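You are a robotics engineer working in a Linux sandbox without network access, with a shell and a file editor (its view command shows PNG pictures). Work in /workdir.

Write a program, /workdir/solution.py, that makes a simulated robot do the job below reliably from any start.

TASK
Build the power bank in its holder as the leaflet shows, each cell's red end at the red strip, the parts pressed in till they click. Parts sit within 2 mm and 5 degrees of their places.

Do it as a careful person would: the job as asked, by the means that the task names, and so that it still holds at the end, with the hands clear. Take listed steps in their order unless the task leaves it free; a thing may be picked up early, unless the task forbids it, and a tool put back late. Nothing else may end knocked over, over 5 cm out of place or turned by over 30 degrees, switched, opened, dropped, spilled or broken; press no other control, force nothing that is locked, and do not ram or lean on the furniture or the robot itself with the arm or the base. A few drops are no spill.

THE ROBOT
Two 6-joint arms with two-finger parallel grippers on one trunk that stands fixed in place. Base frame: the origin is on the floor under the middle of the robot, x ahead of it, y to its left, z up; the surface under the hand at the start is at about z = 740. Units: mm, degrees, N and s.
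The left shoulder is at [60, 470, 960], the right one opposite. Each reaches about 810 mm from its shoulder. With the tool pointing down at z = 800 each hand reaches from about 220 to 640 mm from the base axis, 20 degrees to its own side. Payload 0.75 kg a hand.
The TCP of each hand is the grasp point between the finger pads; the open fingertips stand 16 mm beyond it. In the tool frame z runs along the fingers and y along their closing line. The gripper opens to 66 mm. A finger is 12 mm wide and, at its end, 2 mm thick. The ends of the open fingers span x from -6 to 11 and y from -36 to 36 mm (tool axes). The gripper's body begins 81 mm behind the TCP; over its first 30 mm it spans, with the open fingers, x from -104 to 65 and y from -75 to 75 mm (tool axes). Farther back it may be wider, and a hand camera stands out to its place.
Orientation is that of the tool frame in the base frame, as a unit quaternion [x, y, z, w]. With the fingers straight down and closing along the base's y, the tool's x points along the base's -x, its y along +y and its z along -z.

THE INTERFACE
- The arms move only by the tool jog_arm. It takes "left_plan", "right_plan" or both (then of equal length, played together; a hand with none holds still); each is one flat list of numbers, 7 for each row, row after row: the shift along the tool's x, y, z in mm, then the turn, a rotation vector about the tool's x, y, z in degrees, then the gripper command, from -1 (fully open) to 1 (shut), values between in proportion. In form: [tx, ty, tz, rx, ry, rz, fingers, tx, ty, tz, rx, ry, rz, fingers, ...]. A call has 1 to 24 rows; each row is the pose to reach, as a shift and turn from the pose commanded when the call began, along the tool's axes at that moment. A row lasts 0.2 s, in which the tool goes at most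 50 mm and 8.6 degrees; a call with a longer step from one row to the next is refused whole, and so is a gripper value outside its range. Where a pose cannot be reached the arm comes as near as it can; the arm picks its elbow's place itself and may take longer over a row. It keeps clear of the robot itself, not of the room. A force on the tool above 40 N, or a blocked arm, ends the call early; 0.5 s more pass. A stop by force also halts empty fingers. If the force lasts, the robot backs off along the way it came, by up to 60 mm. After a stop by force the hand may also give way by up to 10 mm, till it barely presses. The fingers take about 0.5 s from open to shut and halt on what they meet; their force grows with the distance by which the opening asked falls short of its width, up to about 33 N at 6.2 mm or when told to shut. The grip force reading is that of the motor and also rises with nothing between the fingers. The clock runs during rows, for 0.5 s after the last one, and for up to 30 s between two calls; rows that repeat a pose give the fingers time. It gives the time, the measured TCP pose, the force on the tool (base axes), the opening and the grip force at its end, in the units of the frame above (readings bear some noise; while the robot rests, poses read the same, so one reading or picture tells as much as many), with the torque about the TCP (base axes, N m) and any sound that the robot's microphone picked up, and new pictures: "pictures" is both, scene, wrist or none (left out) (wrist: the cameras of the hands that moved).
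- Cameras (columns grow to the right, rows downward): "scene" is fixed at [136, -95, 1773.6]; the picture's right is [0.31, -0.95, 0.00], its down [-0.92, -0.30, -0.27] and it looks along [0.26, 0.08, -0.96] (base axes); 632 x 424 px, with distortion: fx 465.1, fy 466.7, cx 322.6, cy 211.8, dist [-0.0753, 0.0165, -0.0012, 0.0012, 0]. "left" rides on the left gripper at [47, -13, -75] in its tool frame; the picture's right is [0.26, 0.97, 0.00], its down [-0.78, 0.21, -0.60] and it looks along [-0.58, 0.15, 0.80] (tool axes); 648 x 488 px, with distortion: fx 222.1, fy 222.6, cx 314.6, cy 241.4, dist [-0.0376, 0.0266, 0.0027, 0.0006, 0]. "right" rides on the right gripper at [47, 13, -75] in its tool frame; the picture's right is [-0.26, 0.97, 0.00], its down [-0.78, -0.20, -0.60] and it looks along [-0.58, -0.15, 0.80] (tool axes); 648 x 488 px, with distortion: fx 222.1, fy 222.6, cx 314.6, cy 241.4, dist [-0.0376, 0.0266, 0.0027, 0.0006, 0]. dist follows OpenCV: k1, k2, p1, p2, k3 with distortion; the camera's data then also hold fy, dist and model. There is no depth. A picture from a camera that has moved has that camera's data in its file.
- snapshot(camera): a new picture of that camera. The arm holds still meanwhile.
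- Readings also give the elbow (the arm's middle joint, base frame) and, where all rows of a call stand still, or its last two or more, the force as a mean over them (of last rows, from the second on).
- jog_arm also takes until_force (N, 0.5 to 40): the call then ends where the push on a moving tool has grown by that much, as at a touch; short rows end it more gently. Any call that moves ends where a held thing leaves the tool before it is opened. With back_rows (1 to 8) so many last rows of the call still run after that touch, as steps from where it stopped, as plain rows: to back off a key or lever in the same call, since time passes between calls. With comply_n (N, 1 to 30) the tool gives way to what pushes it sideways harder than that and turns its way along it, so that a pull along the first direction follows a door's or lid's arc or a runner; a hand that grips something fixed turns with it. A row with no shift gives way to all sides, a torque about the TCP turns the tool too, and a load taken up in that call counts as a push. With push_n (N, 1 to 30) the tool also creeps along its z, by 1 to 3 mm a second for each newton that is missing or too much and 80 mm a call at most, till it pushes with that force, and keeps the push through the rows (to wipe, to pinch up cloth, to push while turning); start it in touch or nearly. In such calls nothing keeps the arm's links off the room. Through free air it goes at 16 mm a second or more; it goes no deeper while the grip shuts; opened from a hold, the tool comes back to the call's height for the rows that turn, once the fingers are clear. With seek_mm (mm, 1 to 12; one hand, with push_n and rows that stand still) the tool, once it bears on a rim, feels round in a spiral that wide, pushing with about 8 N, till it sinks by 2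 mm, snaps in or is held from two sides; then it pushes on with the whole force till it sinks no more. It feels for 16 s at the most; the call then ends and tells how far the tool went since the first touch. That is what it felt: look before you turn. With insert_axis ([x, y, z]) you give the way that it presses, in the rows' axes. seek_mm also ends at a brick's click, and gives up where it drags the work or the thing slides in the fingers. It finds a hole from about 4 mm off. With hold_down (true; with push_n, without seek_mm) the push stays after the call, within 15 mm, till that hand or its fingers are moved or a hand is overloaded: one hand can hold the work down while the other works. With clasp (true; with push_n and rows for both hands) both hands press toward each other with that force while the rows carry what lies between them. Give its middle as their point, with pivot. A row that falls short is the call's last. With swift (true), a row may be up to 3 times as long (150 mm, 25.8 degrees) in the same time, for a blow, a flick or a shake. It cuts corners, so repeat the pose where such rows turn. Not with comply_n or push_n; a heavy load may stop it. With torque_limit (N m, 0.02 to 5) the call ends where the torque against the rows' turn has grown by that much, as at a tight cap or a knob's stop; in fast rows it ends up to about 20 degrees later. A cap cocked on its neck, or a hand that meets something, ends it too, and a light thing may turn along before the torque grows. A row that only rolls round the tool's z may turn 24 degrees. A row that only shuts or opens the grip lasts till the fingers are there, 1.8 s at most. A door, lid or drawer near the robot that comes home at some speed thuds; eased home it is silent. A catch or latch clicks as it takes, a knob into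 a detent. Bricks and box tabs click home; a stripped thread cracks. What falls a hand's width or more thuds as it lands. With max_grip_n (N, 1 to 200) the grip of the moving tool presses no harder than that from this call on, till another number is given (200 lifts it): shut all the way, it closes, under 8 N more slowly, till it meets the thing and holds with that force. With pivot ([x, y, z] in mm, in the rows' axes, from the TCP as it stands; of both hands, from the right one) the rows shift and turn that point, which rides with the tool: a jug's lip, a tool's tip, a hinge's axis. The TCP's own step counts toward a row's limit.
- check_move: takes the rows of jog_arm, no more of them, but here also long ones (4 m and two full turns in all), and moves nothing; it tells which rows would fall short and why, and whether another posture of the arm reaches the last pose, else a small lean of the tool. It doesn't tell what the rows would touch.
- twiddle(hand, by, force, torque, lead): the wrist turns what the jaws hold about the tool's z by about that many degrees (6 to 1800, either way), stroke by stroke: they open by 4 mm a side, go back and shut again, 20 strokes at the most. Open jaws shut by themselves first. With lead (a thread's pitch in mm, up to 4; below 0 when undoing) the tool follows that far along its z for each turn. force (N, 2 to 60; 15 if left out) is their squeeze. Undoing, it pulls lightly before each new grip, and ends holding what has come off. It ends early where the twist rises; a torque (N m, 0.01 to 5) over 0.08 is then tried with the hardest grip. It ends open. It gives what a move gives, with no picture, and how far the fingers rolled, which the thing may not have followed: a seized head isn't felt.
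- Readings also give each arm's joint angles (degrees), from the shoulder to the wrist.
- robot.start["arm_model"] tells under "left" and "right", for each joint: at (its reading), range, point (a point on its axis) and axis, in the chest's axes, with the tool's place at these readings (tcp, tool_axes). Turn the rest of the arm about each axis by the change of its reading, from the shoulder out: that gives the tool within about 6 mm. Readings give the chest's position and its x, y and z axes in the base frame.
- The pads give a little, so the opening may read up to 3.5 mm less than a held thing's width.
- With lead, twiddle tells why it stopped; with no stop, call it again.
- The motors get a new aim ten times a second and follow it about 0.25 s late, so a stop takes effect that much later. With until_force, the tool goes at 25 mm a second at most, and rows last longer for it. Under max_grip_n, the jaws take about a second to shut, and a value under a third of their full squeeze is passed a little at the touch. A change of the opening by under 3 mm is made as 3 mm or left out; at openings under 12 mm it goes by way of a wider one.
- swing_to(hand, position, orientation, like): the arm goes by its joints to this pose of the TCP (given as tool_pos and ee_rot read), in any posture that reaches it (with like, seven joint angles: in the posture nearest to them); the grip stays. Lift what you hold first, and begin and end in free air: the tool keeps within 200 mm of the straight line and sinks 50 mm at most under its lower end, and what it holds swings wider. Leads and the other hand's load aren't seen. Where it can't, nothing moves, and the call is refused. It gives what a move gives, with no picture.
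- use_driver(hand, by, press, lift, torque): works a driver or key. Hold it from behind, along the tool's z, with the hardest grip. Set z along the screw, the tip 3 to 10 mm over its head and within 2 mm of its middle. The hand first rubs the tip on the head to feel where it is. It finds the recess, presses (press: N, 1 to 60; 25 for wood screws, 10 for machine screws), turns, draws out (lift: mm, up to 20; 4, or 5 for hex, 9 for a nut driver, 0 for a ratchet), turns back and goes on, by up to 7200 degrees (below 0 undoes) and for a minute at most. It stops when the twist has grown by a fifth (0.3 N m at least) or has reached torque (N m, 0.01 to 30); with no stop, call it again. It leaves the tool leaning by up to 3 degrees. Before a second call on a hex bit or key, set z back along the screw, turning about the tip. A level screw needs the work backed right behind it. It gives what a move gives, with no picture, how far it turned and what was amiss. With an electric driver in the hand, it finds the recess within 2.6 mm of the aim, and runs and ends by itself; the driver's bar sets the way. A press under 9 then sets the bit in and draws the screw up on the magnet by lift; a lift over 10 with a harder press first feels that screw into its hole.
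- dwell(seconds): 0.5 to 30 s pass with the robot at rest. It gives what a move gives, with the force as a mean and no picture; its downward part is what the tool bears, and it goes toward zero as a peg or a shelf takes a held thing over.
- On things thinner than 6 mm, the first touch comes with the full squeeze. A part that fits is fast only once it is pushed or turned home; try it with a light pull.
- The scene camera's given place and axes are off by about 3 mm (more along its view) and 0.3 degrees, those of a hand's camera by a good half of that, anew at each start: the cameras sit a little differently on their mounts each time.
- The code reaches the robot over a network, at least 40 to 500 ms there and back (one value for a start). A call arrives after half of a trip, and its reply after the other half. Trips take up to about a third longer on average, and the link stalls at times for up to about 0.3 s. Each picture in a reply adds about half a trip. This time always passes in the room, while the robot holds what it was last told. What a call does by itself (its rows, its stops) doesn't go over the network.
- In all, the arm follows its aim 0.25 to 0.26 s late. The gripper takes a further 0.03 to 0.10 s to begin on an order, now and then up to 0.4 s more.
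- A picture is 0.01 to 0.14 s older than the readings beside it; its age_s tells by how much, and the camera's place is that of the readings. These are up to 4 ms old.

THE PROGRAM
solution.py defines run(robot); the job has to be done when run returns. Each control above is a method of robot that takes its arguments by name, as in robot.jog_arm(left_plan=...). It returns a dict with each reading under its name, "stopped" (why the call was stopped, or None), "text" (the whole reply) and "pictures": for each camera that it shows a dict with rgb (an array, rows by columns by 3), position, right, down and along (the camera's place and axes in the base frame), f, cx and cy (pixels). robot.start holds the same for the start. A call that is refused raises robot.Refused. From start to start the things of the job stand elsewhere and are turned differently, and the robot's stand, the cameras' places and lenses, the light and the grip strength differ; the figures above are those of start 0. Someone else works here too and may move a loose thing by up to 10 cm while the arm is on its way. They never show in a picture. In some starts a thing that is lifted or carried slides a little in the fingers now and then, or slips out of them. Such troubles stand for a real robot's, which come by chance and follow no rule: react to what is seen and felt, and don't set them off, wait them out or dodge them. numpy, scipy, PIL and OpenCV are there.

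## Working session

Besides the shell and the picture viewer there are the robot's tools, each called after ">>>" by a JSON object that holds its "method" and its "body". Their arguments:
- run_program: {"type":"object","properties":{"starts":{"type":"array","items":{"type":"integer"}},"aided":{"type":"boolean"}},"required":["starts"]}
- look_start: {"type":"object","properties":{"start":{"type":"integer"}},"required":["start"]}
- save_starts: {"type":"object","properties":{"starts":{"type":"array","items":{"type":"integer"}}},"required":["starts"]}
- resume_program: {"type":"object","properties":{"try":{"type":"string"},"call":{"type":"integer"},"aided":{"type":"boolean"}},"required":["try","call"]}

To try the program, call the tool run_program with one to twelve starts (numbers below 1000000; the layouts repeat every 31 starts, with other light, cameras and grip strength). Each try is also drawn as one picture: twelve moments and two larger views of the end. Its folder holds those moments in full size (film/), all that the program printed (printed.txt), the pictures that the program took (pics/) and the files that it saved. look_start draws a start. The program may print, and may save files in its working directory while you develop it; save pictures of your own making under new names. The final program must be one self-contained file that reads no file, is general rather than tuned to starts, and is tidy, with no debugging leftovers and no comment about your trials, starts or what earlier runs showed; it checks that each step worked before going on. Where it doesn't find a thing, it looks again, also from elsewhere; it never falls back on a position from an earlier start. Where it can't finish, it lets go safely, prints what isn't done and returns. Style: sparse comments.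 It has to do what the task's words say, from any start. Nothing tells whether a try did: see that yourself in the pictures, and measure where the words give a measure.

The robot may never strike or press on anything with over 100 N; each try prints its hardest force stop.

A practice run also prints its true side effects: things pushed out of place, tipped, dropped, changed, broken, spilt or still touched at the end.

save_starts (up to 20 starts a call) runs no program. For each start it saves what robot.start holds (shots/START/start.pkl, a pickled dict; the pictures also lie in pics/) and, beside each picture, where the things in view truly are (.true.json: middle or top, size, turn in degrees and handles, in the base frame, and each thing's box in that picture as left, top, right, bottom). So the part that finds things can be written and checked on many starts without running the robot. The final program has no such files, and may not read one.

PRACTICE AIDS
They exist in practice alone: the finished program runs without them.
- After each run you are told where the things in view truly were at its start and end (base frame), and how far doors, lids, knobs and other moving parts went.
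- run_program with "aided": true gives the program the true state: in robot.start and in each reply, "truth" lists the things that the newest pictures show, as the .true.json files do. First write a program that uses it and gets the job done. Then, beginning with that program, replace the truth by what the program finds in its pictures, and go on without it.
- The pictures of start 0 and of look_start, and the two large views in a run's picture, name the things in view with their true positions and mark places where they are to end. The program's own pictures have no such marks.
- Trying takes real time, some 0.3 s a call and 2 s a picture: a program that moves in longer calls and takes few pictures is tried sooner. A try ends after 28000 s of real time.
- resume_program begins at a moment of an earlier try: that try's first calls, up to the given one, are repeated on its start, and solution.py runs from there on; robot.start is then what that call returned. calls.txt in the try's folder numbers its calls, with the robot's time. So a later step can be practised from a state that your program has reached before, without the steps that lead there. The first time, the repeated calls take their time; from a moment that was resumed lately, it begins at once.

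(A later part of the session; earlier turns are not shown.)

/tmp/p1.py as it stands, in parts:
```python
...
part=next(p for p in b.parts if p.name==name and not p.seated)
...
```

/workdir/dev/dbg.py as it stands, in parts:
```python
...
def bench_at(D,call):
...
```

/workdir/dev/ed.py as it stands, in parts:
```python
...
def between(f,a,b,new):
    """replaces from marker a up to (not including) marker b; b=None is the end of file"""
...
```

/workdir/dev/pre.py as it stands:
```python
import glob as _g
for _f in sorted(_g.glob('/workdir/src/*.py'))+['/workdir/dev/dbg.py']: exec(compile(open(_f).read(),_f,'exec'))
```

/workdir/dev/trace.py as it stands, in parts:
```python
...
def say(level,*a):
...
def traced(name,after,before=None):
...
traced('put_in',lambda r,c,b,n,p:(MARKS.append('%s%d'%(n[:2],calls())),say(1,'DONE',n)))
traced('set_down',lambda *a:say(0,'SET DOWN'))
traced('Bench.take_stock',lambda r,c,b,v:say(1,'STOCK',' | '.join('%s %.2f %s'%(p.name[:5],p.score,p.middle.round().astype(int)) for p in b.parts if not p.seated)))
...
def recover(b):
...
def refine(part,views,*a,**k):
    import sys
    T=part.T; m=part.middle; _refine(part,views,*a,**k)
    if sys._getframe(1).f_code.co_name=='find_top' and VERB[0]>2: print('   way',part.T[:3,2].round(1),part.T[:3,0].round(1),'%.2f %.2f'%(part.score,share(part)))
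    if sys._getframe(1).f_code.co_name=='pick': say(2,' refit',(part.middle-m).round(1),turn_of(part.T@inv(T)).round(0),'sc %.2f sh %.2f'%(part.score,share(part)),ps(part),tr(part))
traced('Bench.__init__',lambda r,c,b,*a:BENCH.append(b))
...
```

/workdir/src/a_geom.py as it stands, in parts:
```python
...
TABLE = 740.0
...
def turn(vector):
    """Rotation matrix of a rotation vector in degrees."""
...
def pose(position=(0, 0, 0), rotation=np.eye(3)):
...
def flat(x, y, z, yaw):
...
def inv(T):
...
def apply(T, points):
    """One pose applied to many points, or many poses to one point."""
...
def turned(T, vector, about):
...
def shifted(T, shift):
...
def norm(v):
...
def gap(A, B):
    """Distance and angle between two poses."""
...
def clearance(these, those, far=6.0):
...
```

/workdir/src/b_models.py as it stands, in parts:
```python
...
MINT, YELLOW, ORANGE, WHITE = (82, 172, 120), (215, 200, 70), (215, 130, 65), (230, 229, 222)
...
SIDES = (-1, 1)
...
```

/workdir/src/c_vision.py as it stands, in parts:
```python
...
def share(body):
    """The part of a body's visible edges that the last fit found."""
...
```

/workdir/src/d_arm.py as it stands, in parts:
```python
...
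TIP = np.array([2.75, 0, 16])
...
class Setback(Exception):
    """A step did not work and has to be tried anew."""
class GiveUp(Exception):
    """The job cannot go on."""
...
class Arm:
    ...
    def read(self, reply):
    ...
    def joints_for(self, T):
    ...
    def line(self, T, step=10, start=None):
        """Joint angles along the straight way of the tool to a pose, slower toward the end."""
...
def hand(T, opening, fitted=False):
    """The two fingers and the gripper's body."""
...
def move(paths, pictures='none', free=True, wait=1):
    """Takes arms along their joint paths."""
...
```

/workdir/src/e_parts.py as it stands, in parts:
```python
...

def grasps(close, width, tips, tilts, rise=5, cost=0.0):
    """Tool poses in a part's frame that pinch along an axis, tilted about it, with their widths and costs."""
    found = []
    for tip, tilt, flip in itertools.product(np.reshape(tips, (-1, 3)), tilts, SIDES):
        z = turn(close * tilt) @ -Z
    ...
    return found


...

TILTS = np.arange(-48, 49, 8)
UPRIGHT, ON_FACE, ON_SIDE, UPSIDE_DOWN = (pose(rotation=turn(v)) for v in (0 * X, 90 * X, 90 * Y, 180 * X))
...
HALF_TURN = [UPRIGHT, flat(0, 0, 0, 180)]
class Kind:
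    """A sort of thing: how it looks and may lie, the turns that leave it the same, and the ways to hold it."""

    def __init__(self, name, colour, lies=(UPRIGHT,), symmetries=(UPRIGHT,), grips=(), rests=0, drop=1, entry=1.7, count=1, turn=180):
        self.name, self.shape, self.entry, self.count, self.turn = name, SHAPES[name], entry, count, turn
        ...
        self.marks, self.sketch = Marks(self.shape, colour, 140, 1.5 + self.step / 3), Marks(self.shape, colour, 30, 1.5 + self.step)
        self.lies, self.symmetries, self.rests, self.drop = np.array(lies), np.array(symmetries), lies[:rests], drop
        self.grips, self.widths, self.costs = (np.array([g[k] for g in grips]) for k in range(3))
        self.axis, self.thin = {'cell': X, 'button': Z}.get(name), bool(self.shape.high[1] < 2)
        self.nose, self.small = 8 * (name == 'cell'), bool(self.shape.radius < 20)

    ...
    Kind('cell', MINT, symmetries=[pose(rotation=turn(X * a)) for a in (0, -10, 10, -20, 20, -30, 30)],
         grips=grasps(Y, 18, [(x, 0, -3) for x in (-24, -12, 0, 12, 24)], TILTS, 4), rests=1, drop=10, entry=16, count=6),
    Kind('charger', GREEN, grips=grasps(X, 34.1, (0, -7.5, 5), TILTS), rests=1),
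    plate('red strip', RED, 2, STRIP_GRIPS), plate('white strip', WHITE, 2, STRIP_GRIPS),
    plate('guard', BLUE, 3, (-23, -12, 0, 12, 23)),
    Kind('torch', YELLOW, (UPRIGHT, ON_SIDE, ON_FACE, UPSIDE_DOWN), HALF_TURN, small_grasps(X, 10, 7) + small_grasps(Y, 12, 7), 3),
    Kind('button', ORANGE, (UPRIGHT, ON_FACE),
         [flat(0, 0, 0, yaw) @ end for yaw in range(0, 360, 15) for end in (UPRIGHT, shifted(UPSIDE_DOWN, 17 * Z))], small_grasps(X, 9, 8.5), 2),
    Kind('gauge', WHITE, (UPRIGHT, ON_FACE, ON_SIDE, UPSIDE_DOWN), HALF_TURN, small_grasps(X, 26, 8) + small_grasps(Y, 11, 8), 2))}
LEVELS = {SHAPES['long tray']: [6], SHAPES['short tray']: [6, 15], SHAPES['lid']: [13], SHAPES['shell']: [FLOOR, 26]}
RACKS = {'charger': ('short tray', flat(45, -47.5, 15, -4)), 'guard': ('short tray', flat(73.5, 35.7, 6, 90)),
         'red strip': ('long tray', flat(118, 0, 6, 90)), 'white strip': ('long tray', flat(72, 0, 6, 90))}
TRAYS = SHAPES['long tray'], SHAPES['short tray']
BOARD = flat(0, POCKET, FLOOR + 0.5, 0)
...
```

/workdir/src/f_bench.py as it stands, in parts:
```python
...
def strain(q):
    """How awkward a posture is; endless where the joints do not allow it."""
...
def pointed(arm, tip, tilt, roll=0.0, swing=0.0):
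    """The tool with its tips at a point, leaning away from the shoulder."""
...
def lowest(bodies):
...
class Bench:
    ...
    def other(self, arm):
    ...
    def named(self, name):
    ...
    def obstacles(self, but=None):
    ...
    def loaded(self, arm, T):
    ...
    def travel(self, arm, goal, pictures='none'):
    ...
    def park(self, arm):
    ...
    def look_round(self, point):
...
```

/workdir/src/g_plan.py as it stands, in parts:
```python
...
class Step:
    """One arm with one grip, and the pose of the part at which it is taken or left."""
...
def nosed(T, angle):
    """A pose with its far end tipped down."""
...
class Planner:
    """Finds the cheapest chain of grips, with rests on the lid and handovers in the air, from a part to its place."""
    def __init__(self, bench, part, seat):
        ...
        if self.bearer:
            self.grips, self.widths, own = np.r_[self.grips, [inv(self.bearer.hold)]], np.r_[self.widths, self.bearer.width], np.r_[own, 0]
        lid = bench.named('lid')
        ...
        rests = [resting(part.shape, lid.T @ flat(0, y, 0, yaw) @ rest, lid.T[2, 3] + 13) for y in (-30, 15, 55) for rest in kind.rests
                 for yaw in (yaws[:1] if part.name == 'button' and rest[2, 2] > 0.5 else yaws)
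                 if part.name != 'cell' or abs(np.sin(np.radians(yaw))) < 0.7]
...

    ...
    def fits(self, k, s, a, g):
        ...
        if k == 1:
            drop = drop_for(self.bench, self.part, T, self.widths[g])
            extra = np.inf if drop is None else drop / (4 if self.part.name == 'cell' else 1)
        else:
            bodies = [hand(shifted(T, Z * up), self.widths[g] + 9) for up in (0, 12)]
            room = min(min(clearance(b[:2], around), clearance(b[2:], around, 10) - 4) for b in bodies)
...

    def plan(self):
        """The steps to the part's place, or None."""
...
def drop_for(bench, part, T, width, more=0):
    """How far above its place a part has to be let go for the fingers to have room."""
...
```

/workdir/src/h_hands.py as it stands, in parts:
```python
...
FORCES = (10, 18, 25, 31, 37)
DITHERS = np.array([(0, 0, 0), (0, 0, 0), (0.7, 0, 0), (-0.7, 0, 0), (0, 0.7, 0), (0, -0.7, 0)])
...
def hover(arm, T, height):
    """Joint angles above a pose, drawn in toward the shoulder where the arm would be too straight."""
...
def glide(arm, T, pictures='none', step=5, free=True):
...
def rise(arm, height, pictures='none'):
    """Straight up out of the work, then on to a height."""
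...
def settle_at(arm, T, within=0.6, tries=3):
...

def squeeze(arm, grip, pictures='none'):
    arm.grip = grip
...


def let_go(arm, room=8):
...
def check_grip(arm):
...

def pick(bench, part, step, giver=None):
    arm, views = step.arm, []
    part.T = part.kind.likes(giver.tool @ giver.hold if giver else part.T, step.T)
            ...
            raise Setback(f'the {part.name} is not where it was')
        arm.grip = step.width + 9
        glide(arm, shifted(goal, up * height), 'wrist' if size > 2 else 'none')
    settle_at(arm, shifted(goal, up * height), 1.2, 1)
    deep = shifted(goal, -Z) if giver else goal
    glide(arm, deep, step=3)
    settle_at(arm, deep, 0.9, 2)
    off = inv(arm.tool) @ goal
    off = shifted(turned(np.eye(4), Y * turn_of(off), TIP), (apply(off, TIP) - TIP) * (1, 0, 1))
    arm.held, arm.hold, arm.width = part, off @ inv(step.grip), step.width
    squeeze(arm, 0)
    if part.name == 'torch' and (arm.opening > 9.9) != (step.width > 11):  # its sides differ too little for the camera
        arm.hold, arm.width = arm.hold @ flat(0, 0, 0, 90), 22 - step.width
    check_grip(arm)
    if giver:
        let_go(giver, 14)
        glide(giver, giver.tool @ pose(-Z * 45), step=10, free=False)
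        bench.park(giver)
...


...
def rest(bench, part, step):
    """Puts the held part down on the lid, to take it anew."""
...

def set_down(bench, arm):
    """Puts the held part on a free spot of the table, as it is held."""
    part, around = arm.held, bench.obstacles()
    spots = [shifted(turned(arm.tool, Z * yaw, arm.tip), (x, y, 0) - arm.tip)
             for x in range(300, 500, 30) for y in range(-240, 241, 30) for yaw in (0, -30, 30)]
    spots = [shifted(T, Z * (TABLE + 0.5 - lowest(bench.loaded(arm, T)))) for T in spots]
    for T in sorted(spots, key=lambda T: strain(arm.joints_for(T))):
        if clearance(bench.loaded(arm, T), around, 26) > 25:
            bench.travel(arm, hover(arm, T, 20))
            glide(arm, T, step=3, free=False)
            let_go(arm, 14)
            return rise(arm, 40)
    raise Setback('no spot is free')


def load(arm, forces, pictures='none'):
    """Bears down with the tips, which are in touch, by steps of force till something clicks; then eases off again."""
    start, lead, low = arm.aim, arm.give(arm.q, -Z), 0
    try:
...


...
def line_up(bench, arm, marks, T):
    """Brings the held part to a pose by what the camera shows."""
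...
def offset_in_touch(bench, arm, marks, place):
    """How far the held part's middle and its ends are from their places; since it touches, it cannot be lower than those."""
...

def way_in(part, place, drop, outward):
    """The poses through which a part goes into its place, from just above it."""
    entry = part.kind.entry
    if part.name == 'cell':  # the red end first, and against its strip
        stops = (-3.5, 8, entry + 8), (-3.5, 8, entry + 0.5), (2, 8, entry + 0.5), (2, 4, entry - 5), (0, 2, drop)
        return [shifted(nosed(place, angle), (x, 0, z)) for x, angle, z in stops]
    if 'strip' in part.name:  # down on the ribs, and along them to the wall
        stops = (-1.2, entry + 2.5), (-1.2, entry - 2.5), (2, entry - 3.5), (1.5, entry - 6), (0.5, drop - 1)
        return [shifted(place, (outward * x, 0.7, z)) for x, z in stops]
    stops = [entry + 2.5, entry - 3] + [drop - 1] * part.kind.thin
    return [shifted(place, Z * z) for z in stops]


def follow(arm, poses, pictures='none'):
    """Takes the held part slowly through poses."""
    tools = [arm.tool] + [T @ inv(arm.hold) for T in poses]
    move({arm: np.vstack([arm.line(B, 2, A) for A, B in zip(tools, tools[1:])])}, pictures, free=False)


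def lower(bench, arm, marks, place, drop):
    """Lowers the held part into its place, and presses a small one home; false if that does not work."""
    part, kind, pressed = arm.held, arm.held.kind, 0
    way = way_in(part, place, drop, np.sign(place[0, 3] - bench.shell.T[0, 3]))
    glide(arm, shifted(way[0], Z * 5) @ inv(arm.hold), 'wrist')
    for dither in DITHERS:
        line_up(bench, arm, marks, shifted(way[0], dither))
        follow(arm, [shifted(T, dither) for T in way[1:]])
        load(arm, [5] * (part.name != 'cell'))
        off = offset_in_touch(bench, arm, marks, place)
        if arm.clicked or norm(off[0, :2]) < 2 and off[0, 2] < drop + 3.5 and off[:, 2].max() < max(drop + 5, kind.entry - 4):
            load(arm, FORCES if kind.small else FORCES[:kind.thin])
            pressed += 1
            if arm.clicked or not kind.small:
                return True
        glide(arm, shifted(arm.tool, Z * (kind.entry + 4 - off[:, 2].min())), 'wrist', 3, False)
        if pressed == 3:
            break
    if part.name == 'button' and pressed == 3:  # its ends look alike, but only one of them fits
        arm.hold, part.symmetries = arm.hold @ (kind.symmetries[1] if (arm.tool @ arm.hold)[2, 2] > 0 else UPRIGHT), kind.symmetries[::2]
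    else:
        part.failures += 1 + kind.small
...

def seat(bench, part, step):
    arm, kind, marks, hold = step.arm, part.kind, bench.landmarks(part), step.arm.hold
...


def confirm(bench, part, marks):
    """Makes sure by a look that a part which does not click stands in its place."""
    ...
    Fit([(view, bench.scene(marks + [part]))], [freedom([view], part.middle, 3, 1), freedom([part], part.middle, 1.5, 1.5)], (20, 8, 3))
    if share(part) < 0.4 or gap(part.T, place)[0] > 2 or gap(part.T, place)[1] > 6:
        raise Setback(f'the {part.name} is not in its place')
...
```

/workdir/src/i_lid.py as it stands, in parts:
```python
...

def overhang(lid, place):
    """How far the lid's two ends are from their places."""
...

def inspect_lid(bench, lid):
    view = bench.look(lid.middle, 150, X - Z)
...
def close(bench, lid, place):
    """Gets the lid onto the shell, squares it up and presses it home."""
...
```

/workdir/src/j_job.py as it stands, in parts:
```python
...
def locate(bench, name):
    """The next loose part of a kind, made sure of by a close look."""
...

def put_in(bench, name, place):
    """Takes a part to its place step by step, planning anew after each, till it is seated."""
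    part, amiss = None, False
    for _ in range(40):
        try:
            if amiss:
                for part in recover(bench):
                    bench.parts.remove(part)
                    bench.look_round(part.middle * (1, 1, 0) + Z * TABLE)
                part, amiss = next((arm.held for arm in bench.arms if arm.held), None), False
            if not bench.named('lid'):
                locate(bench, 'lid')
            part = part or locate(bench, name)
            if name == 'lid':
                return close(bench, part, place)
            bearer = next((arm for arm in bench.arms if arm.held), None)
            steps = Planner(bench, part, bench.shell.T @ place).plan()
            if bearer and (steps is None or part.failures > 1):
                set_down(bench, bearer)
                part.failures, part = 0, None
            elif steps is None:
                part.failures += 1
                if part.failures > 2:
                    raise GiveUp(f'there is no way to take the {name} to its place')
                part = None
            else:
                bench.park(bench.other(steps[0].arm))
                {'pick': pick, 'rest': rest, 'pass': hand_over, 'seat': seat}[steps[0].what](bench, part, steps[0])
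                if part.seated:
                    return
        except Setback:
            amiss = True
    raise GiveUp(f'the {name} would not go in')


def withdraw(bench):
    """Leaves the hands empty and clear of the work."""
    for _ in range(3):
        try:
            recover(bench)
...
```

```bash
cd /workdir; ./e <<'EOF'
# grips and rests
between(E,'def grasps(','TILTS = np','''def grasps(close, width, tips, tilts, rise=5, cost=0.0, along=-Z):
    """Tool poses in a part's frame that pinch along an axis, tilted about it, with their widths and costs."""
    found = []
    for tip, tilt, flip in itertools.product(np.reshape(tips, (-1, 3)), tilts, SIDES):
        z = turn(close * tilt) @ along
        R = np.c_[np.cross(close * flip, z), close * flip, z]
        found.append((pose(tip + Z * rise * abs(np.sin(np.radians(tilt))) - R @ TIP, R), width, cost + abs(tip[0]) / 60))
    return found


def small_grasps(close, width, height):
    tilts = [0, 12, 24, 36, 42, 48, 54, 66, 78, 90, 102, 114, 126, 138, 156, 180]
    return [g for sign in SIDES for tilt in tilts[sign < 0:]
            for g in grasps(close, width, Z * height + turn(close * sign * tilt) @ Z * 1.2 * (tilt > 20), [sign * tilt], 0)]


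def end_grasps(length, tilts):
    """Grips from end to end, good only for fetching a part that lies."""
    return [g for tilt in tilts for g in grasps(Z, length, Z * length / 2 - turn(Z * tilt) @ X, [tilt], 0, 1, X)]


''')
sub(E,"grips=(), rests=0, drop=1, entry=1.7, count=1, turn=180):","grips=(), rests=(), drop=1, entry=1.7, count=1, turn=180):")
sub(E,"np.array(symmetries), lies[:rests], drop","np.array(symmetries), rests, drop")
sub(E,"TILTS, 4), rests=1, drop=10","TILTS, 4), rests=[UPRIGHT], drop=10")
sub(E,"grasps(X, 34.1, (0, -7.5, 5), TILTS), rests=1)","grasps(X, 34.1, (0, -7.5, 4.4), TILTS), rests=[UPRIGHT])")
between(E,"    Kind('torch'","LEVELS =","""    Kind('torch', YELLOW, (UPRIGHT, ON_SIDE, ON_FACE, UPSIDE_DOWN), HALF_TURN,
         small_grasps(X, 10, 7) + small_grasps(Y, 12, 7) + end_grasps(14, range(0, 180, 12)), (UPRIGHT, ON_SIDE, ON_FACE)),
    Kind('button', ORANGE, (UPRIGHT, ON_FACE),
         [flat(0, 0, 0, yaw) @ end for yaw in range(0, 360, 15) for end in (UPRIGHT, shifted(UPSIDE_DOWN, 17 * Z))],
         small_grasps(X, 9, 8.5) + end_grasps(17, [0]), (UPRIGHT, ON_FACE, UPSIDE_DOWN)),
    Kind('gauge', WHITE, (UPRIGHT, ON_FACE, ON_SIDE, UPSIDE_DOWN), HALF_TURN,
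         small_grasps(X, 26, 8) + small_grasps(Y, 11, 8) + end_grasps(16, range(6, 180, 12)), (UPRIGHT, ON_FACE)))}
""")
sub(E,"        self.nose, self.small = 8 * (name == 'cell'), bool(self.shape.radius < 20)","        self.nose, self.small, self.room = 8 * (name == 'cell'), bool(self.shape.radius < 20), 6.5 if name == 'charger' else 9")
sub(G,"if part.name == 'button' and rest[2, 2] > 0.5 else","if part.name == 'button' and abs(rest[2, 2]) > 0.5 else")
sub(G,"drop = drop_for(self.bench, self.part, T, self.widths[g])","drop = drop_for(self.bench, self.part, T, self.widths[g], 3 * (g == len(self.part.kind.grips)))")
sub(G,"self.widths[g] + 9) for up","self.widths[g] + self.part.kind.room) for up")
sub(G,"np.r_[own, 0]","np.r_[own, -3]")
# pick
sub(H,"arm.grip = step.width + 9","arm.grip = step.width + part.kind.room")
between(H,"    settle_at(arm, shifted(goal, up * height), 1.2, 1)","    off = inv(arm.tool) @ goal","""    settle_at(arm, shifted(goal, up * height), 1.2, 1)
    descend(arm, shifted(goal, -Z) if giver else goal, up)
""")
sub(H,"def squeeze(",'''def descend(arm, T, up):
    """Comes down onto a pose, and anew from a little above it where the sticky joints leave the tips off it."""
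    for attempt in range(3):
        if attempt:
            glide(arm, shifted(T, up * 3.5), step=3)
        glide(arm, T, step=3)
        miss = arm.tip - apply(T, TIP)
        if -2 < miss @ up < 0.7 and norm(np.cross(miss, up)) < 1.3:
            return


def squeeze(''')
between(H,"def set_down(","def load(",'''def set_down(bench, arm):
    """Puts the held part on a free spot of the table, as it is held."""
    around = bench.obstacles()
    spots = [shifted(turned(arm.tool, Z * yaw, arm.tip), (x, y, 0) - arm.tip)
             for x in range(290, 560, 20) for y in range(-260, 261, 20) for yaw in (0, -30, 30, -60, 60, -90, 90)]
    spots = [shifted(T, Z * (TABLE + 0.5 - lowest(bench.loaded(arm, T)))) for T in spots]
    strains = strain(arm.joints_for(np.array(spots)))
    for room, limit in ((25, 1), (14, 3), (7, 8), (2, 30)):
        for T in (spots[k] for k in np.argsort(strains) if strains[k] < limit):
            if clearance(bench.loaded(arm, T)[::-1], around, room) >= room:
                bench.travel(arm, hover(arm, T, 25))
                glide(arm, T, step=3, free=False)
                let_go(arm, 10)
                return rise(arm, 40)
    raise Setback('no spot is free')


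''')
EOF
python /tmp/p1.py 060_start3 125 gauge 3; python /tmp/p1.py 060_start8 92 torch 3;  python /tmp/p1.py 060_start0 271 button 1
```

```text
holder [536.69 -41.54 740.  ] part [636.16  -3.93 745.16] [[-0.93, -0.36, -0.0], [-0.0, -0.0, 1.0], [-0.36, 0.93, 0.0]] foot 739.7560231081841
None 0.000392913818359375
1 0 R 62 0.7 -> 0.7 z [ 0.21 -0.   -0.98] y [-0.01 -1.    0.  ] [  42.   55.   54.  -10.   60. -141.]
1 1 R 95 0.7 -> 0.7 z [ 0.21 -0.   -0.98] y [-0.01 -1.    0.  ] [  42.   55.   54.  -10.   60. -141.]
1 0 R 35 1.2 -> 1.2 z [ 0.    0.41 -0.91] y [ 1.   -0.01  0.  ] [ 31.  53.  61.  24.  54. 102.]
rests finite 8534
holder [537.32 -41.6  740.  ] part [ 642.89 -113.26  743.77] [[-0.0, -0.0, -1.0], [0.77, 0.63, -0.0], [0.63, -0.77, 0.0]] foot 738.769341793734
[('pick', 'right'), ('rest', 'right'), ('pick', 'right'), ('seat', 'right')] 0.15755844116210938
0 0 R 130 3.4 -> 3.4 z [ 0.45  0.37 -0.81] y [-0.63  0.77 -0.  ] [ 30.  60.  57.  13.  26. -19.]
0 0 R 131 3.5 -> 3.5 z [ 0.45  0.37 -0.81] y [ 0.63 -0.77  0.  ] [ 30.  59.  59.  14.  25. 160.]
1 0 R 64 1.2 -> 1.2 z [ 0.41 -0.01 -0.91] y [-0.02 -1.    0.  ] [  41.   51.   65.  -20.   45. -127.]
1 1 R 97 1.2 -> 1.2 z [ 0.41 -0.01 -0.91] y [-0.02 -1.    0.  ] [  41.   51.   65.  -20.   45. -127.]
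1 0 R 35 1.4 -> 1.4 z [ 0.01  0.41 -0.91] y [ 1.   -0.02  0.  ] [ 28.  57.  55.  25.  58. 107.]
rests finite 13645
holder [482.65 -77.36 740.  ] part [ 458.76 -140.88  768.94] [[0.27, -0.96, -0.0], [0.96, 0.27, -0.0], [0.0, -0.0, 1.0]] foot 760.436946482865
[('rest', 'right'), ('pick', 'right'), ('rest', 'right'), ('pick', 'right'), ('seat', 'right')] 1.0879535675048828
0 16 R 33 0.2 -> inf z [-0.05 -0.2  -0.98] y [-0.97  0.24  0.  ] [ 41.  53.  58.  -4.  80. -28.]
1 11 R 33 0.4 -> inf z [-0.05 -0.2  -0.98] y [-0.97  0.25  0.  ] [ 41.  53.  59.  -4.  80. -28.]
rests finite 9338
```

```bash
cd /workdir; for s in 1 5 6; do echo start $s; awk '/DONE button/{f=1} /DONE white/{f=0} f' runs/060_start$s/trace.txt | grep -E "touch|SETBACK|PLAN|confirmed|DONE" | cut -c1-135; done
```

```text
start 1
191 DONE button
193 PLAN guard pick:r/16@0 seat:r/16@0
202 PLAN guard seat:r/16@0
218  touch [0.1 0.7 0. ] ends [ 0.1  0.9 -0.1] [0.1 0.6 0.1] true [535 -84 767] t1 y-180 758-775
226  confirmed 0.74 true [535 -84 767] t0 y-180 758-775
226 DONE guard
228 PLAN red strip pick:l/40@-56 seat:l/40@-56
237 SETBACK in pick stopped in row 6 (left hand): the held thing left the tool; the commanded pose is now the measured one
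246 PLAN red strip pick:l/40@-56 seat:l/40@-56
254 PLAN red strip seat:l/40@-56
273  touch [-0.1 -0.6  0.3] ends [-0.2 -0.6 -0.1] [-0.1 -0.6  0.6] true [569 -15 767] t4 y-90 758-776
281 SETBACK in confirm the red strip is not in its place
286 PLAN red strip pick:r/40@-44L-5 seat:r/40@-44
295 PLAN red strip seat:r/40@-44
311  touch [0.4 3.3 4.7] ends [0.  3.5 0.3] [0.7 3.2 9. ] true [569 -12 771] t4 y-90 758-785
326  touch [1.  0.7 3.4] ends [0.9 0.7 0.3] [1.1 0.6 6.5] true [570 -14 770] t3 y-90 758-782
338  touch [1.  0.1 2.9] ends [1.1 0.2 0.3] [0.8 0.1 5.4] true [570 -14 770] t2 y-90 758-781
346  confirmed 0.91 true [570 -14 767] t0 y-90 758-775
346 DONE red strip
348 PLAN white strip pick:l/32@0 seat:l/32@0
357 PLAN white strip seat:l/32@-1
375  touch [-1.1 -0.4  0.1] ends [-1.  -0.4  0.2] [-1.2 -0.4 -0.1] true [502 -14 767] t1 y-90 758-775
384  confirmed 0.86 true [500 -14 767] t0 y-90 758-775
start 5
282 DONE button
285 PLAN guard pick:r/32@0 seat:r/32@0
293 PLAN guard seat:r/32@-1
313  touch [1.9 0.4 7.9] ends [1.9 0.4 8.4] [1.9 0.5 7.4] true [487  16 774] t1 y180 765-784
325  touch [-0.   0.3  2.6] ends [-0.   0.1  2.6] [-0.   0.4  2.5] true [485  16 769] t0 y180 761-778
334  confirmed 0.73 true [485  15 767] t0 y180 758-775
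334 DONE guard
335 PLAN red strip pick:l/16@0 seat:l/16@0
344 PLAN red strip seat:l/16@-0
362  touch [ 0.2 -0.2  0.4] ends [ 0.2 -0.2  0.3] [ 0.2 -0.2  0.5] true [519  85 767] t1 y90 758-775
371  confirmed 0.93 true [520  85 767] t0 y90 758-775
371 DONE red strip
372 PLAN white strip pick:l/8@0 seat:l/8@0
380 PLAN white strip seat:l/8@-0
393  touch [ 5.  -2.6  5.3] ends [ 4.9 -2.6  4.5] [ 5.1 -2.6  6.2] true [456  83 776] t2 y-90 767-785
405  touch [ 4.1 -0.7  3.5] ends [ 3.  -0.7  3. ] [ 5.2 -0.7  4. ] true [455  85 776] t2 y-89 767-785
412  touch [-0.2 -0.3  0. ] ends [-0.3 -0.3  0.3] [-0.1 -0.3 -0.3] true [451  86 771] t1 y-90 761-780
419  confirmed 0.85 true [451  86 767] t0 y-90 758-775
start 6
265 DONE button
266 PLAN guard pick:r/16@0 seat:r/16@0
274 PLAN guard seat:r/16@-1
294  touch [0.2 1.2 3.7] ends [0.2 1.2 1.3] [0.1 1.3 6.1] true [535 -83 771] t8 y-180 758-783
306  touch [0.1 0.5 0.1] ends [0.1 0.5 0.2] [ 0.1  0.5 -0. ] true [536 -84 767] t1 y-179 758-775
314  confirmed 0.73 true [536 -84 767] t0 y-180 758-775
314 DONE guard
316 PLAN red strip pick:l/24@-56L5 pass:l/24@-56 seat:r/40@30
326 PLAN red strip pass:l/24@-56 seat:r/40@30
340 PLAN red strip seat:r/40@29
358  touch [1.7 1.  3.7] ends [2.2 0.9 7.5] [ 1.2  1.1 -0. ] true [570 -13 771] t7 y-90 758-783
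370  touch [1.1 1.  4. ] ends [1.3 0.9 7.6] [0.8 1.1 0.3] true [570 -13 771] t4 y-90 758-783
385  touch [1.3 0.5 3.3] ends [1.4 0.4 6.2] [1.2 0.6 0.3] true [570 -14 770] t4 y-90 758-782
400  touch [0.4 0.2 0.2] ends [ 0.4  0.2 -0.3] [0.4 0.2 0.6] true [569 -14 767] t0 y-90 758-775
408  confirmed 0.94 true [569 -15 767] t0 y-90 758-775
408 DONE red strip
410 PLAN white strip pick:l/32@0 seat:l/32@0
420 PLAN white strip seat:l/32@0
438  touch [7.  1.4 9.2] ends [8.  1.4 9.4] [5.9 1.4 8.9] true [507 -13 776] t1 y-89 767-785
453  touch [8.  2.4 9. ] ends [8.9 2.4 9.4] [7.  2.4 8.7] true [508 -12 776] t1 y-89 767-785
468  touch [8.6 2.  9.2] ends [9.1 2.  9.5] [8.1 2.  9. ] true [509 -12 776] t1 y-89 767-785
479  touch [ 0.5 -0.7  7.2] ends [ 0.4 -0.7  8.3] [ 0.6 -0.7  6.1] true [502 -15 774] t1 y-90 764-784
491  touch [0.5 0.5 7.1] ends [0.4 0.5 6.2] [0.6 0.5 7.9] true [502 -14 774] t1 y-90 764-783
505  touch [5.4 1.2 9.5] ends [5.1 1.2 9.4] [5.7 1.2 9.5] true [506 -13 776] t0 y-90 767-785
506 SETBACK in seat the white strip does not go in
510 PLAN white strip pass:l/37@-2 seat:r/32@-30
524 PLAN white strip seat:r/32@-31
529 SETBACK in seat the white strip has shifted in the fingers
533 PLAN white strip pass:r/32@-31 seat:l/32@0
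544 SETBACK in check_grip the white strip is not in the fingers as it should be
548 PLAN white strip pass:r/32@-31 seat:l/32@0
560 PLAN white strip seat:l/32@-0
576  touch [ 0.6 -0.4  0.1] ends [ 0.4 -0.4  0.3] [ 0.8 -0.4 -0.1] true [502 -15 767] t1 y-90 758-776
587  confirmed 0.90 true [501 -14 767] t0 y-90 758-775
```

```bash
cd /workdir; ./e <<'EOF'
between(H,"def way_in(","def seat(",'''def way_in(part, place, drop, outward):
    """The legs by which a part goes into its place from just above it: each a row of poses and a force to bear with."""
    entry = part.kind.entry
    if part.name == 'cell':  # the red end first, and against its strip
        stops = (-3.5, 8, entry + 8), (-3.5, 8, entry + 0.5), (2, 8, entry + 0.5), (2, 4, entry - 5), (0, 2, drop)
        return [([shifted(nosed(place, angle), (x, 0, z)) for x, angle, z in stops], 0 * Z)]
    if 'strip' in part.name:  # down on the ribs, and along them to the wall
        legs = ([(-1.2, entry + 2.5), (-1.2, entry - 1)], 0, 0), ([(-0.5, entry - 1.5)], 0.5, 1.5), ([(0.5, entry - 2)], 2, 1.5), ([(0.3, drop)], 1, 1.5)
        return [([shifted(place, (outward * x, 0.7, z)) for x, z in stops], outward * X * aside - Z * down) for stops, aside, down in legs]
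    return [([shifted(place, Z * z) for z in [entry + 2.5, entry - 3] + [drop - 1] * part.kind.thin], 0 * Z)]


def follow(arm, legs, shift):
    """Takes the held part slowly along legs."""
    for poses, arm.push in legs:
        tools = [arm.tool] + [shifted(T, shift) @ inv(arm.hold) for T in poses]
        move({arm: np.vstack([arm.line(B, 2, A) for A, B in zip(tools, tools[1:])])}, free=False, wait=0)
    arm.push = np.zeros(3)


def lower(bench, arm, marks, place, drop):
    """Lowers the held part into its place, and presses a small one home; false if that does not work."""
    part, kind, pressed = arm.held, arm.held.kind, 0
    legs = way_in(part, place, drop, np.sign(place[0, 3] - bench.shell.T[0, 3]))
    above = legs[0][0].pop(0)
    glide(arm, shifted(above, Z * 5) @ inv(arm.hold), 'wrist')
    for dither in DITHERS:
        line_up(bench, arm, marks, shifted(above, dither))
        follow(arm, legs, dither)
        load(arm, [4] * (part.name != 'cell'))
        off = offset_in_touch(bench, arm, marks, place)
        if arm.clicked or norm(off[0, :2]) < 2 + kind.thin / 2 and off[0, 2] < drop + 3.5 + kind.thin and \\
                off[:, 2].max() < (kind.entry - 1.2 if kind.thin else max(drop + 5, kind.entry - 4)):
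            load(arm, FORCES if kind.small else FORCES[:kind.thin])
            pressed += 1
            if arm.clicked or not kind.small:
                return True
        glide(arm, shifted(arm.tool, Z * (kind.entry + 4 - off[:, 2].min())), 'wrist', 3, False)
        if pressed == 3:
            break
    if part.name == 'button' and pressed == 3:  # its ends look alike, but only one of them fits
        arm.hold, part.symmetries = arm.hold @ (kind.symmetries[1] if (arm.tool @ arm.hold)[2, 2] > 0 else UPRIGHT), kind.symmetries[::2]
    else:
        part.failures += 1 + kind.small
    return False


''')
sub(H,"free=False, wait=0)\n    arm.push","free=False)\n    arm.push")
sub(H,"if share(part) < 0.4 or gap(part.T, place)[0] > 2 or gap(part.T, place)[1] > 6:","if share(part) < 0.4 or norm(overhang(part, place)).max() > 2.5:")
between(I,"def overhang(","def inspect_lid",'')
sub(H,"def confirm(",'''def overhang(part, place):
    """How far the two ends of a long part are from their places."""
    ends = np.outer(SIDES, np.eye(3)[part.shape.high.argmax()] * (part.shape.high.max() - 2))
    return apply(inv(place) @ part.T, ends) - ends


def confirm(''')
EOF
./mk r5 "sts=[('060_start6',420),('060_start5',380)],steps=[6],loud=1,fails=2"
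```

```text
(no output)
```

>>> {"method": "resume_program", "body": {"try": "060_start6", "call": 420, "aided": true}}

```text
start 6: the program ran to its end; ended at 996 s after 30 calls; force stops 2, the hardest at 45 N; side effects: none; picture: runs/063_start6/film.png
truly, at the start (base frame, mm): red contact strip middle [648.0, 206.0, 754.0], turned -86.0 degrees; white contact strip middle [602.0, 203.0, 754.0], turned -86.0 degrees; protection board middle [611.0, -220.0, 754.0], turned -84.0 degrees; round cell middle [413.0, 305.0, 749.0], turned 101.0 degrees; round cell middle [335.0, 213.0, 749.0], turned 5.0 degrees; round cell middle [413.0, 151.0, 757.0], turned -136.0 degrees; round cell middle [520.0, 253.0, 755.0], turned -86.0 degrees; round cell middle [523.0, 199.0, 755.0], turned -86.0 degrees; round cell middle [559.0, 113.0, 755.0], turned -176.0 degrees; charger board middle [592.0, -305.0, 759.0], turned -88.0 degrees; charge gauge middle [458.0, 20.0, 745.0], turned 123.0 degrees; power button middle [599.0, -340.0, 750.0], turned 76.0 degrees; torch module middle [457.0, -202.0, 751.0], turned 28.0 degrees; upper shell middle [353.0, -16.0, 767.0], turned -87.0 degrees; gold phone middle [415.0, 822.0, 758.0], turned 2.0 degrees; orange pad middle [415.0, 918.0, 757.0], turned 2.0 degrees
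truly, at the end (base frame, mm): red contact strip middle [568.0, -14.0, 767.0], turned -90.0 degrees; white contact strip middle [500.0, -14.0, 767.0], turned -90.0 degrees; protection board middle [534.0, -84.0, 767.0], turned 180.0 degrees; round cell middle [413.0, 305.0, 749.0], turned 101.0 degrees; round cell middle [335.0, 213.0, 749.0], turned 5.0 degrees; round cell middle [413.0, 151.0, 757.0], turned -136.0 degrees; round cell middle [519.0, 253.0, 755.0], turned -86.0 degrees; round cell middle [523.0, 199.0, 755.0], turned -86.0 degrees; round cell middle [558.0, 113.0, 755.0], turned -175.0 degrees; charger board middle [535.0, -106.0, 762.0], turned -89.0 degrees; charge gauge middle [535.0, -98.0, 768.0], turned -90.0 degrees; power button middle [510.0, -99.0, 768.0], turned 132.0 degrees; torch module middle [561.0, -110.0, 767.0], turned 90.0 degrees; upper shell middle [353.0, -16.0, 767.0], turned -87.0 degrees; lower shell middle [535.0, -35.0, 762.0], turned -90.0 degrees; parts board middle [353.0, -16.0, 756.0], turned -85.0 degrees
420 SETBACK in Bench.look no posture gives a view
423 PLAN white strip seat:l/32@0
441  touch [-0.2  0.3  0. ] ends [-0.3  0.3  0.5] [-0.1  0.3 -0.5] true [500 -14 767] t0 y-90 758-775
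450  confirmed 0.87 true [500 -14 767] t0 y-90 758-775
450 DONE white strip
steps wh450 | calls 450 cpu 3
```

>>> {"method": "resume_program", "body": {"try": "060_start5", "call": 380, "aided": true}}

```text
start 5: the program ran to its end; ended at 1011 s after 23 calls; force stops 0; side effects: none; picture: runs/064_start5/film.png
truly, at the start (base frame, mm): red contact strip middle [573.0, 317.0, 754.0], turned -89.0 degrees; white contact strip middle [527.0, 316.0, 754.0], turned -89.0 degrees; protection board middle [504.0, -122.0, 754.0], turned -86.0 degrees; round cell middle [315.0, 386.0, 755.0], turned 179.0 degrees; round cell middle [350.0, 314.0, 755.0], turned 91.0 degrees; round cell middle [408.0, 205.0, 752.0], turned -9.0 degrees; round cell middle [447.0, 370.0, 755.0], turned -89.0 degrees; round cell middle [448.0, 316.0, 755.0], turned -89.0 degrees; round cell middle [449.0, 262.0, 755.0], turned 91.0 degrees; charger board middle [483.0, -207.0, 759.0], turned -89.0 degrees; charge gauge middle [357.0, -254.0, 751.0], turned -84.0 degrees; power button middle [379.0, 144.0, 744.0], turned -172.0 degrees; torch module middle [570.0, -53.0, 745.0], turned 115.0 degrees; upper shell middle [299.0, 108.0, 767.0], turned -95.0 degrees; thumb nut middle [400.0, 445.0, 758.0], turned -90.0 degrees; parts board middle [455.0, 315.0, 746.0], turned -89.0 degrees
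truly, at the end (base frame, mm): red contact strip middle [519.0, 86.0, 767.0], turned 90.0 degrees; white contact strip middle [450.0, 86.0, 767.0], turned -90.0 degrees; protection board middle [484.0, 16.0, 767.0], turned -180.0 degrees; round cell middle [315.0, 386.0, 755.0], turned 179.0 degrees; round cell middle [350.0, 314.0, 755.0], turned 91.0 degrees; round cell middle [408.0, 204.0, 752.0], turned -9.0 degrees; round cell middle [447.0, 370.0, 755.0], turned -89.0 degrees; round cell middle [448.0, 316.0, 755.0], turned -89.0 degrees; round cell middle [449.0, 262.0, 755.0], turned 91.0 degrees; charger board middle [485.0, -6.0, 762.0], turned -90.0 degrees; charge gauge middle [485.0, 1.0, 768.0], turned 90.0 degrees; power button middle [460.0, 1.0, 768.0], turned -167.0 degrees; torch module middle [511.0, -10.0, 767.0], turned 89.0 degrees; upper shell middle [299.0, 108.0, 767.0], turned -95.0 degrees; lower shell middle [485.0, 65.0, 762.0], turned -90.0 degrees; parts board middle [299.0, 108.0, 756.0], turned -93.0 degrees
380 SETBACK in Bench.look no posture gives a view
383 PLAN white strip seat:l/8@-0
396  touch [ 0.  -0.2  0. ] ends [ 0.1 -0.2  0.1] [-0.1 -0.2 -0.1] true [450  86 767] t1 y-90 758-775
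403  confirmed 0.73 true [450  86 767] t0 y-90 758-775
403 DONE white strip
steps wh403 | calls 403 cpu 3
```

```bash
cd /workdir; ./e <<'EOF'
sub(H,"def pick(bench, part, step, giver=None):\n",'def grasp(bench, part, step, giver=None):\n    """Steers the open fingers round a part by sight, and shuts them."""\n')
sub(H,"""    squeeze(arm, 0)
    if part.name == 'torch'""","""    squeeze(arm, 0)


def pick(bench, part, step, giver=None):
    arm = step.arm
    grasp(bench, part, step, giver)
    if part.name == 'torch' and step.width < 13""")
sub(H,"def load(",'''def fetch(bench, part):
    """Pinches a part that no proper grip gets at in whatever way works, and puts it down where there is room."""
    around, points, options = bench.obstacles(part), apply(part.T, part.shape.points), []
    for arm, tilt, roll, swing in itertools.product(bench.arms, range(0, 52, 3), range(0, 360, 15), range(-45, 46, 15)):
        T = pointed(arm, part.middle, tilt, roll - swing, swing)
        width = np.ptp(points @ T[:3, 1])
        if abs(T[2, 1]) < 0.2 and width < 45:
            options.append(Step('pick', arm, inv(part.T) @ T, width, part.T))
    costs = [strain(step.arm.joints_for(part.T @ step.grip)) + step.width / 2 for step in options]
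    for step in (options[k] for k in np.argsort(costs) if np.isfinite(costs[k])):
        bodies = hand(part.T @ step.grip, step.width + part.kind.room)
        if lowest(bodies[2:]) > TABLE + 6 and clearance(bodies, around, 1) > 0.2:
            grasp(bench, part, step)
            step.arm.width = max(step.arm.opening + 1, 6)
            check_grip(step.arm)
            rise(step.arm, 35)
            return set_down(bench, step.arm)


def load(''')
between(J,"def put_in(","def withdraw(",'''def put_in(bench, name, place):
    """Takes a part to its place step by step, planning anew after each, till it is seated."""
    part, amiss = None, False
    for _ in range(40):
        try:
            if amiss:
                part, amiss = None, False
                for lost in recover(bench):
                    bench.parts.remove(lost)
                    bench.look_round(lost.middle * (1, 1, 0) + Z * TABLE)
            if not bench.named('lid'):
                locate(bench, 'lid')
            bearer = next((arm for arm in bench.arms if arm.held), None)
            part = bearer.held if bearer else part or locate(bench, name)
            if name == 'lid':
                return close(bench, part, place)
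            steps = Planner(bench, part, bench.shell.T @ place).plan()
            if bearer and (steps is None or part.failures > 1):
                set_down(bench, bearer)
                part.failures, part = 0, None
            elif steps is None:
                part.failures += 1
                if part.failures > 3:
                    raise GiveUp(f'there is no way to take the {name} to its place')
                if part.failures > 1 and not part.kind.thin:
                    fetch(bench, part)
                    part.failures = 0
                part = None
            else:
                bench.park(bench.other(steps[0].arm))
                {'pick': pick, 'rest': rest, 'pass': hand_over, 'seat': seat}[steps[0].what](bench, part, steps[0])
                if part.seated:
                    return
        except Setback:
            amiss = True
    raise GiveUp(f'the {name} would not go in')


''')
sub(J,"""                part.failures += 1
                if part.failures > 3:
                    raise GiveUp(f'there is no way to take the {name} to its place')
                if part.failures > 1 and not part.kind.thin:
                    fetch(bench, part)
                    part.failures = 0
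                part = None
""","""                stuck += 1
                if stuck > 5:
                    raise GiveUp(f'there is no way to take the {name} to its place')
                if stuck % 2 == 0 and not part.kind.thin:
                    fetch(bench, part)
                part = None
""")
sub(J,"    part, amiss = None, False\n    for _ in range(40)","    part, amiss, stuck = None, False, 0\n    for _ in range(40)")
sub('dev/trace.py',"traced('set_down'","traced('fetch',lambda *a:say(0,'FETCHED'))\ntraced('set_down'")
sub('dev/trace.py',"f_code.co_name=='pick'","f_code.co_name=='grasp'")
EOF
./mk r5 "sts=[('060_start3',125)],steps=[2],loud=2,fails=3"
```

```text
(no output)
```

>>> {"method": "resume_program", "body": {"try": "060_start3", "call": 125, "aided": true}}

```text
start 3: the program ran to its end; ended at 428 s after 12 calls; force stops 0; side effects: none; picture: runs/065_start3/film.png
truly, at the start (base frame, mm): red contact strip middle [628.0, 200.0, 754.0], turned -90.0 degrees; white contact strip middle [582.0, 200.0, 754.0], turned -90.0 degrees; protection board middle [628.0, -230.0, 754.0], turned -85.0 degrees; round cell middle [408.0, 280.0, 755.0], turned 79.0 degrees; round cell middle [321.0, 249.0, 749.0], turned 86.0 degrees; round cell middle [320.0, 136.0, 749.0], turned 176.0 degrees; round cell middle [503.0, 254.0, 755.0], turned -90.0 degrees; round cell middle [444.0, 185.0, 755.0], turned -65.0 degrees; round cell middle [502.0, 89.0, 749.0], turned -67.0 degrees; charger board middle [609.0, -315.0, 759.0], turned -89.0 degrees; charge gauge middle [644.0, -74.0, 745.0], turned -68.0 degrees; power button middle [645.0, -171.0, 744.0], turned 98.0 degrees; torch module middle [421.0, -223.0,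 745.0], turned -37.0 degrees; upper shell middle [375.0, -78.0, 767.0], turned -98.0 degrees; parts board middle [375.0, -78.0, 756.0], turned -96.0 degrees; lower shell middle [535.0, -35.0, 762.0], turned -90.0 degrees
truly, at the end (base frame, mm): red contact strip middle [628.0, 200.0, 754.0], turned -90.0 degrees; white contact strip middle [582.0, 200.0, 754.0], turned -90.0 degrees; protection board middle [628.0, -230.0, 754.0], turned -85.0 degrees; round cell middle [408.0, 280.0, 755.0], turned 79.0 degrees; round cell middle [321.0, 249.0, 749.0], turned 86.0 degrees; round cell middle [320.0, 136.0, 749.0], turned 176.0 degrees; round cell middle [503.0, 254.0, 755.0], turned -90.0 degrees; round cell middle [444.0, 185.0, 755.0], turned -65.0 degrees; round cell middle [502.0, 89.0, 749.0], turned -67.0 degrees; charger board middle [535.0, -106.0, 762.0], turned -90.0 degrees; charge gauge middle [635.0, 2.0, 745.0], turned -68.0 degrees; power button middle [645.0, -171.0, 744.0], turned 98.0 degrees; torch module middle [561.0, -110.0, 767.0], turned 90.0 degrees; upper shell middle [375.0, -78.0, 767.0], turned -98.0 degrees; lower shell middle [535.0, -35.0, 762.0], turned -90.0 degrees; parts board middle [510.0, 200.0, 746.0], turned -90.0 degrees
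126  look [ 0.21 -0.36 -0.91] 159
127  look [ 0.31 -0.49 -0.81] 151
127 EXAMINE gauge True [636.3  -3.5 745.2] z[-0.36  0.93  0.  ] h-159 true [635   2 745] t90 y-68 740-751
127 PLAN gauge None
128  look [ 0.22 -0.35 -0.91] 157
129  look [ 0.31 -0.48 -0.82] 151
129 EXAMINE gauge True [636.1  -3.7 745.1] z[-0.36  0.93  0.  ] h-159 true [635   2 745] t90 y-68 740-751
129 PLAN gauge None
129 FETCHED
130  look [ 0.22 -0.36 -0.91] 155
131  look [ 0.31 -0.49 -0.82] 151
131 EXAMINE gauge True [636.   -3.6 745.2] z[-0.36  0.93  0.  ] h-159 true [635   2 745] t90 y-68 740-751
131 PLAN gauge None
132  look [ 0.23 -0.35 -0.91] 157
133  look [ 0.31 -0.49 -0.82] 149
133 EXAMINE gauge True [636.5  -3.8 745.2] z[-0.36  0.93  0.  ] h-159 true [635   2 745] t90 y-68 740-751
133 PLAN gauge None
133 FETCHED
134  look [ 0.22 -0.35 -0.91] 158
135  look [ 0.3  -0.5  -0.81] 152
135 EXAMINE gauge True [636.3  -3.7 745.2] z[-0.36  0.93  0.  ] h-159 true [635   2 745] t90 y-68 740-751
135 PLAN gauge None
136  look [ 0.23 -0.34 -0.91] 157
137  look [ 0.33 -0.48 -0.81] 150
137 EXAMINE gauge True [636.2  -4.  745.1] z[-0.36  0.93  0.  ] h-159 true [635   2 745] t90 y-68 740-751
137 PLAN gauge None
137 GIVEUP there is no way to take the gauge to its place
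steps  | calls 137 cpu 8
```

```bash
cd /workdir; cat > /tmp/q.py <<'EOF'
exec(open('/workdir/dev/pre.py').read())
D=load('060_start3'); b=bench_at(D,125); part=b.named('gauge')
for arm in b.arms:
  print(arm.side,arm.error.round(1),norm((part.middle-arm.shoulder)[:2]))
  for tilt in (36,42,48,54,60):
    for roll in (0,180,90):
        T=pointed(arm,part.middle,tilt,roll); q=arm.joints_for(T); h=hand(T,30)
        print(tilt,roll,q.round(),'%.1f'%strain(q),'low %.0f'%(lowest(h[2:])-TABLE),'%.1f %.1f'%(clearance(h[:2],b.obstacles(part),20),clearance(h[2:],b.obstacles(part),20)))
print(b.robot.start['arm_model']['left'] if 'arm_model' in b.robot.start else '')
EOF
python /tmp/q.py | cut -c1-600
```

```text
left [ 0.9  0.   0.3 -4.3 -2.3  8.1 -0.  -0.  -0.  -0.2  0.1 -0.  -0.2 -0.  -0.8  0.   0.1  0.1] 746.0385985416233
36 0 [-40.  82.  11.   4.  53.  -8.] inf low 37 8.2 6.5
36 180 [-40.  83.  11.   4.  52. 172.] inf low 21 3.2 2.6
36 90 [-41.  83.  11.   4.  53.  82.] inf low 40 -2.3 8.6
42 0 [-40.  84.  11.   4.  45.  -8.] inf low 26 4.4 -0.5
42 180 [-40.  79.  22.   4.  39. 172.] inf low 6 -0.5 -8.2
42 90 [-41.  81.  18.   5.  42.  82.] inf low 27 -9.3 0.0
48 0 [-40.  73.  36.   4.  25.  -8.] inf low 15 0.9 -8.8
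48 180 [-40.  73.  38.   4.  24. 172.] inf low -9 -3.8 -19.2
48 90 [-41.  73.  37.   5.  24.  81.] inf low 14 -9.2 -8.0
54 0 [-40.  71.  45.   4.  13.  -8.] inf low 4 -3.7 -14.0
54 180 [-40.  70.  46.   4.  12. 172.] inf low -24 -6.1 -26.7
54 90 [-41.  71.  45.   5.  12.  81.] inf low 1 -12.3 -13.6
60 0 [ -40.   70.   50. -175.    3.  172.] inf low -7 -7.1 -15.9
60 180 [-40.  70.  51. 184.   4.  -8.] inf low -39 -7.1 -27.6
60 90 [-41.  70.  51. 169.   3. -83.] inf low -11 -13.3 -16.7
right [-1.3 -0.4  1.4  1.4  1.   6.1 -0.   0.  -0.4 -0.2  0.3  0.  -0.2  0.2  0.1  0.1 -0.   0.1] 741.0663480298109
36 0 [40. 82. 11. -1. 49. -6.] inf low 37 8.2 6.9
36 180 [  40.   83.   12.   -1.   49. -186.] inf low 21 3.2 -3.8
36 90 [40. 82. 11. -1. 49. 84.] inf low 40 -2.0 4.8
42 0 [40. 76. 26. -1. 34. -6.] inf low 26 4.4 -0.9
42 180 [  40.   74.   31.   -1.   32. -186.] inf low 6 -0.1 -14.0
42 90 [40. 75. 29. -1. 33. 83.] inf low 27 -9.2 -3.6
48 0 [40. 71. 41. -1. 19. -6.] inf low 15 0.9 -7.4
48 180 [  40.   70.   43.   -1.   18. -186.] inf low -9 -3.7 -24.3
48 90 [40. 71. 42. -1. 19. 83.] inf low 14 -8.9 -10.0
54 0 [40. 69. 48. -1.  7. -6.] inf low 4 -3.6 -15.5
54 180 [  40.   69.   50.   -2.    6. -186.] inf low -24 -8.2 -27.9
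54 90 [40. 69. 49.  0.  7. 82.] inf low 1 -13.1 -17.2
60 0 [  40.   68.   54.  178.    1. -186.] inf low -7 -8.1 -17.3
60 180 [  40.   68.   54. -181.    2.   -6.] inf low -39 -8.1 -27.2
60 90 [ 40.  68.  54. 173.   2. -91.] inf low -11 -12.3 -27.4
{'at': [50.36, 8.56, 0.0, 84.33, 0.07, 88.38, 50.16], 'range': [[-175.0, 175.0], [-104.0, 70.0], [0.0, 0.0], [2.0, 178.0], [-175.0, 175.0], [-105.0, 126.0], [-175.0, 175.0]], 'point': [[60.0, 470.0, -48.1], [60.0, 470.0, 0.0], [60.0, 470.0, 0.0], [126.0, 390.3, 287.8], [253.5, 236.5, 277.7], [317.2, 159.5, 272.7], [315.6, 161.2, 168.0]], 'axis': [[0.0, 0.0, -1.0], [0.7701, 0.6379, 0.0], [0.0, 0.0, 0.0], [0.7701, 0.6379, 0.0], [-0.6371, 0.7691, 0.0503], [0.7701, 0.638, -0.0012], [0.015, -0.0162, 0.9998]], 'slides': [False, False, False, False, False, False, False], 'tcp': [314.3, 162.8, 73.0], 
```

```bash
cd /workdir; ./mk r1 "loud=0,fails=14"
```

```text
(no output)
```

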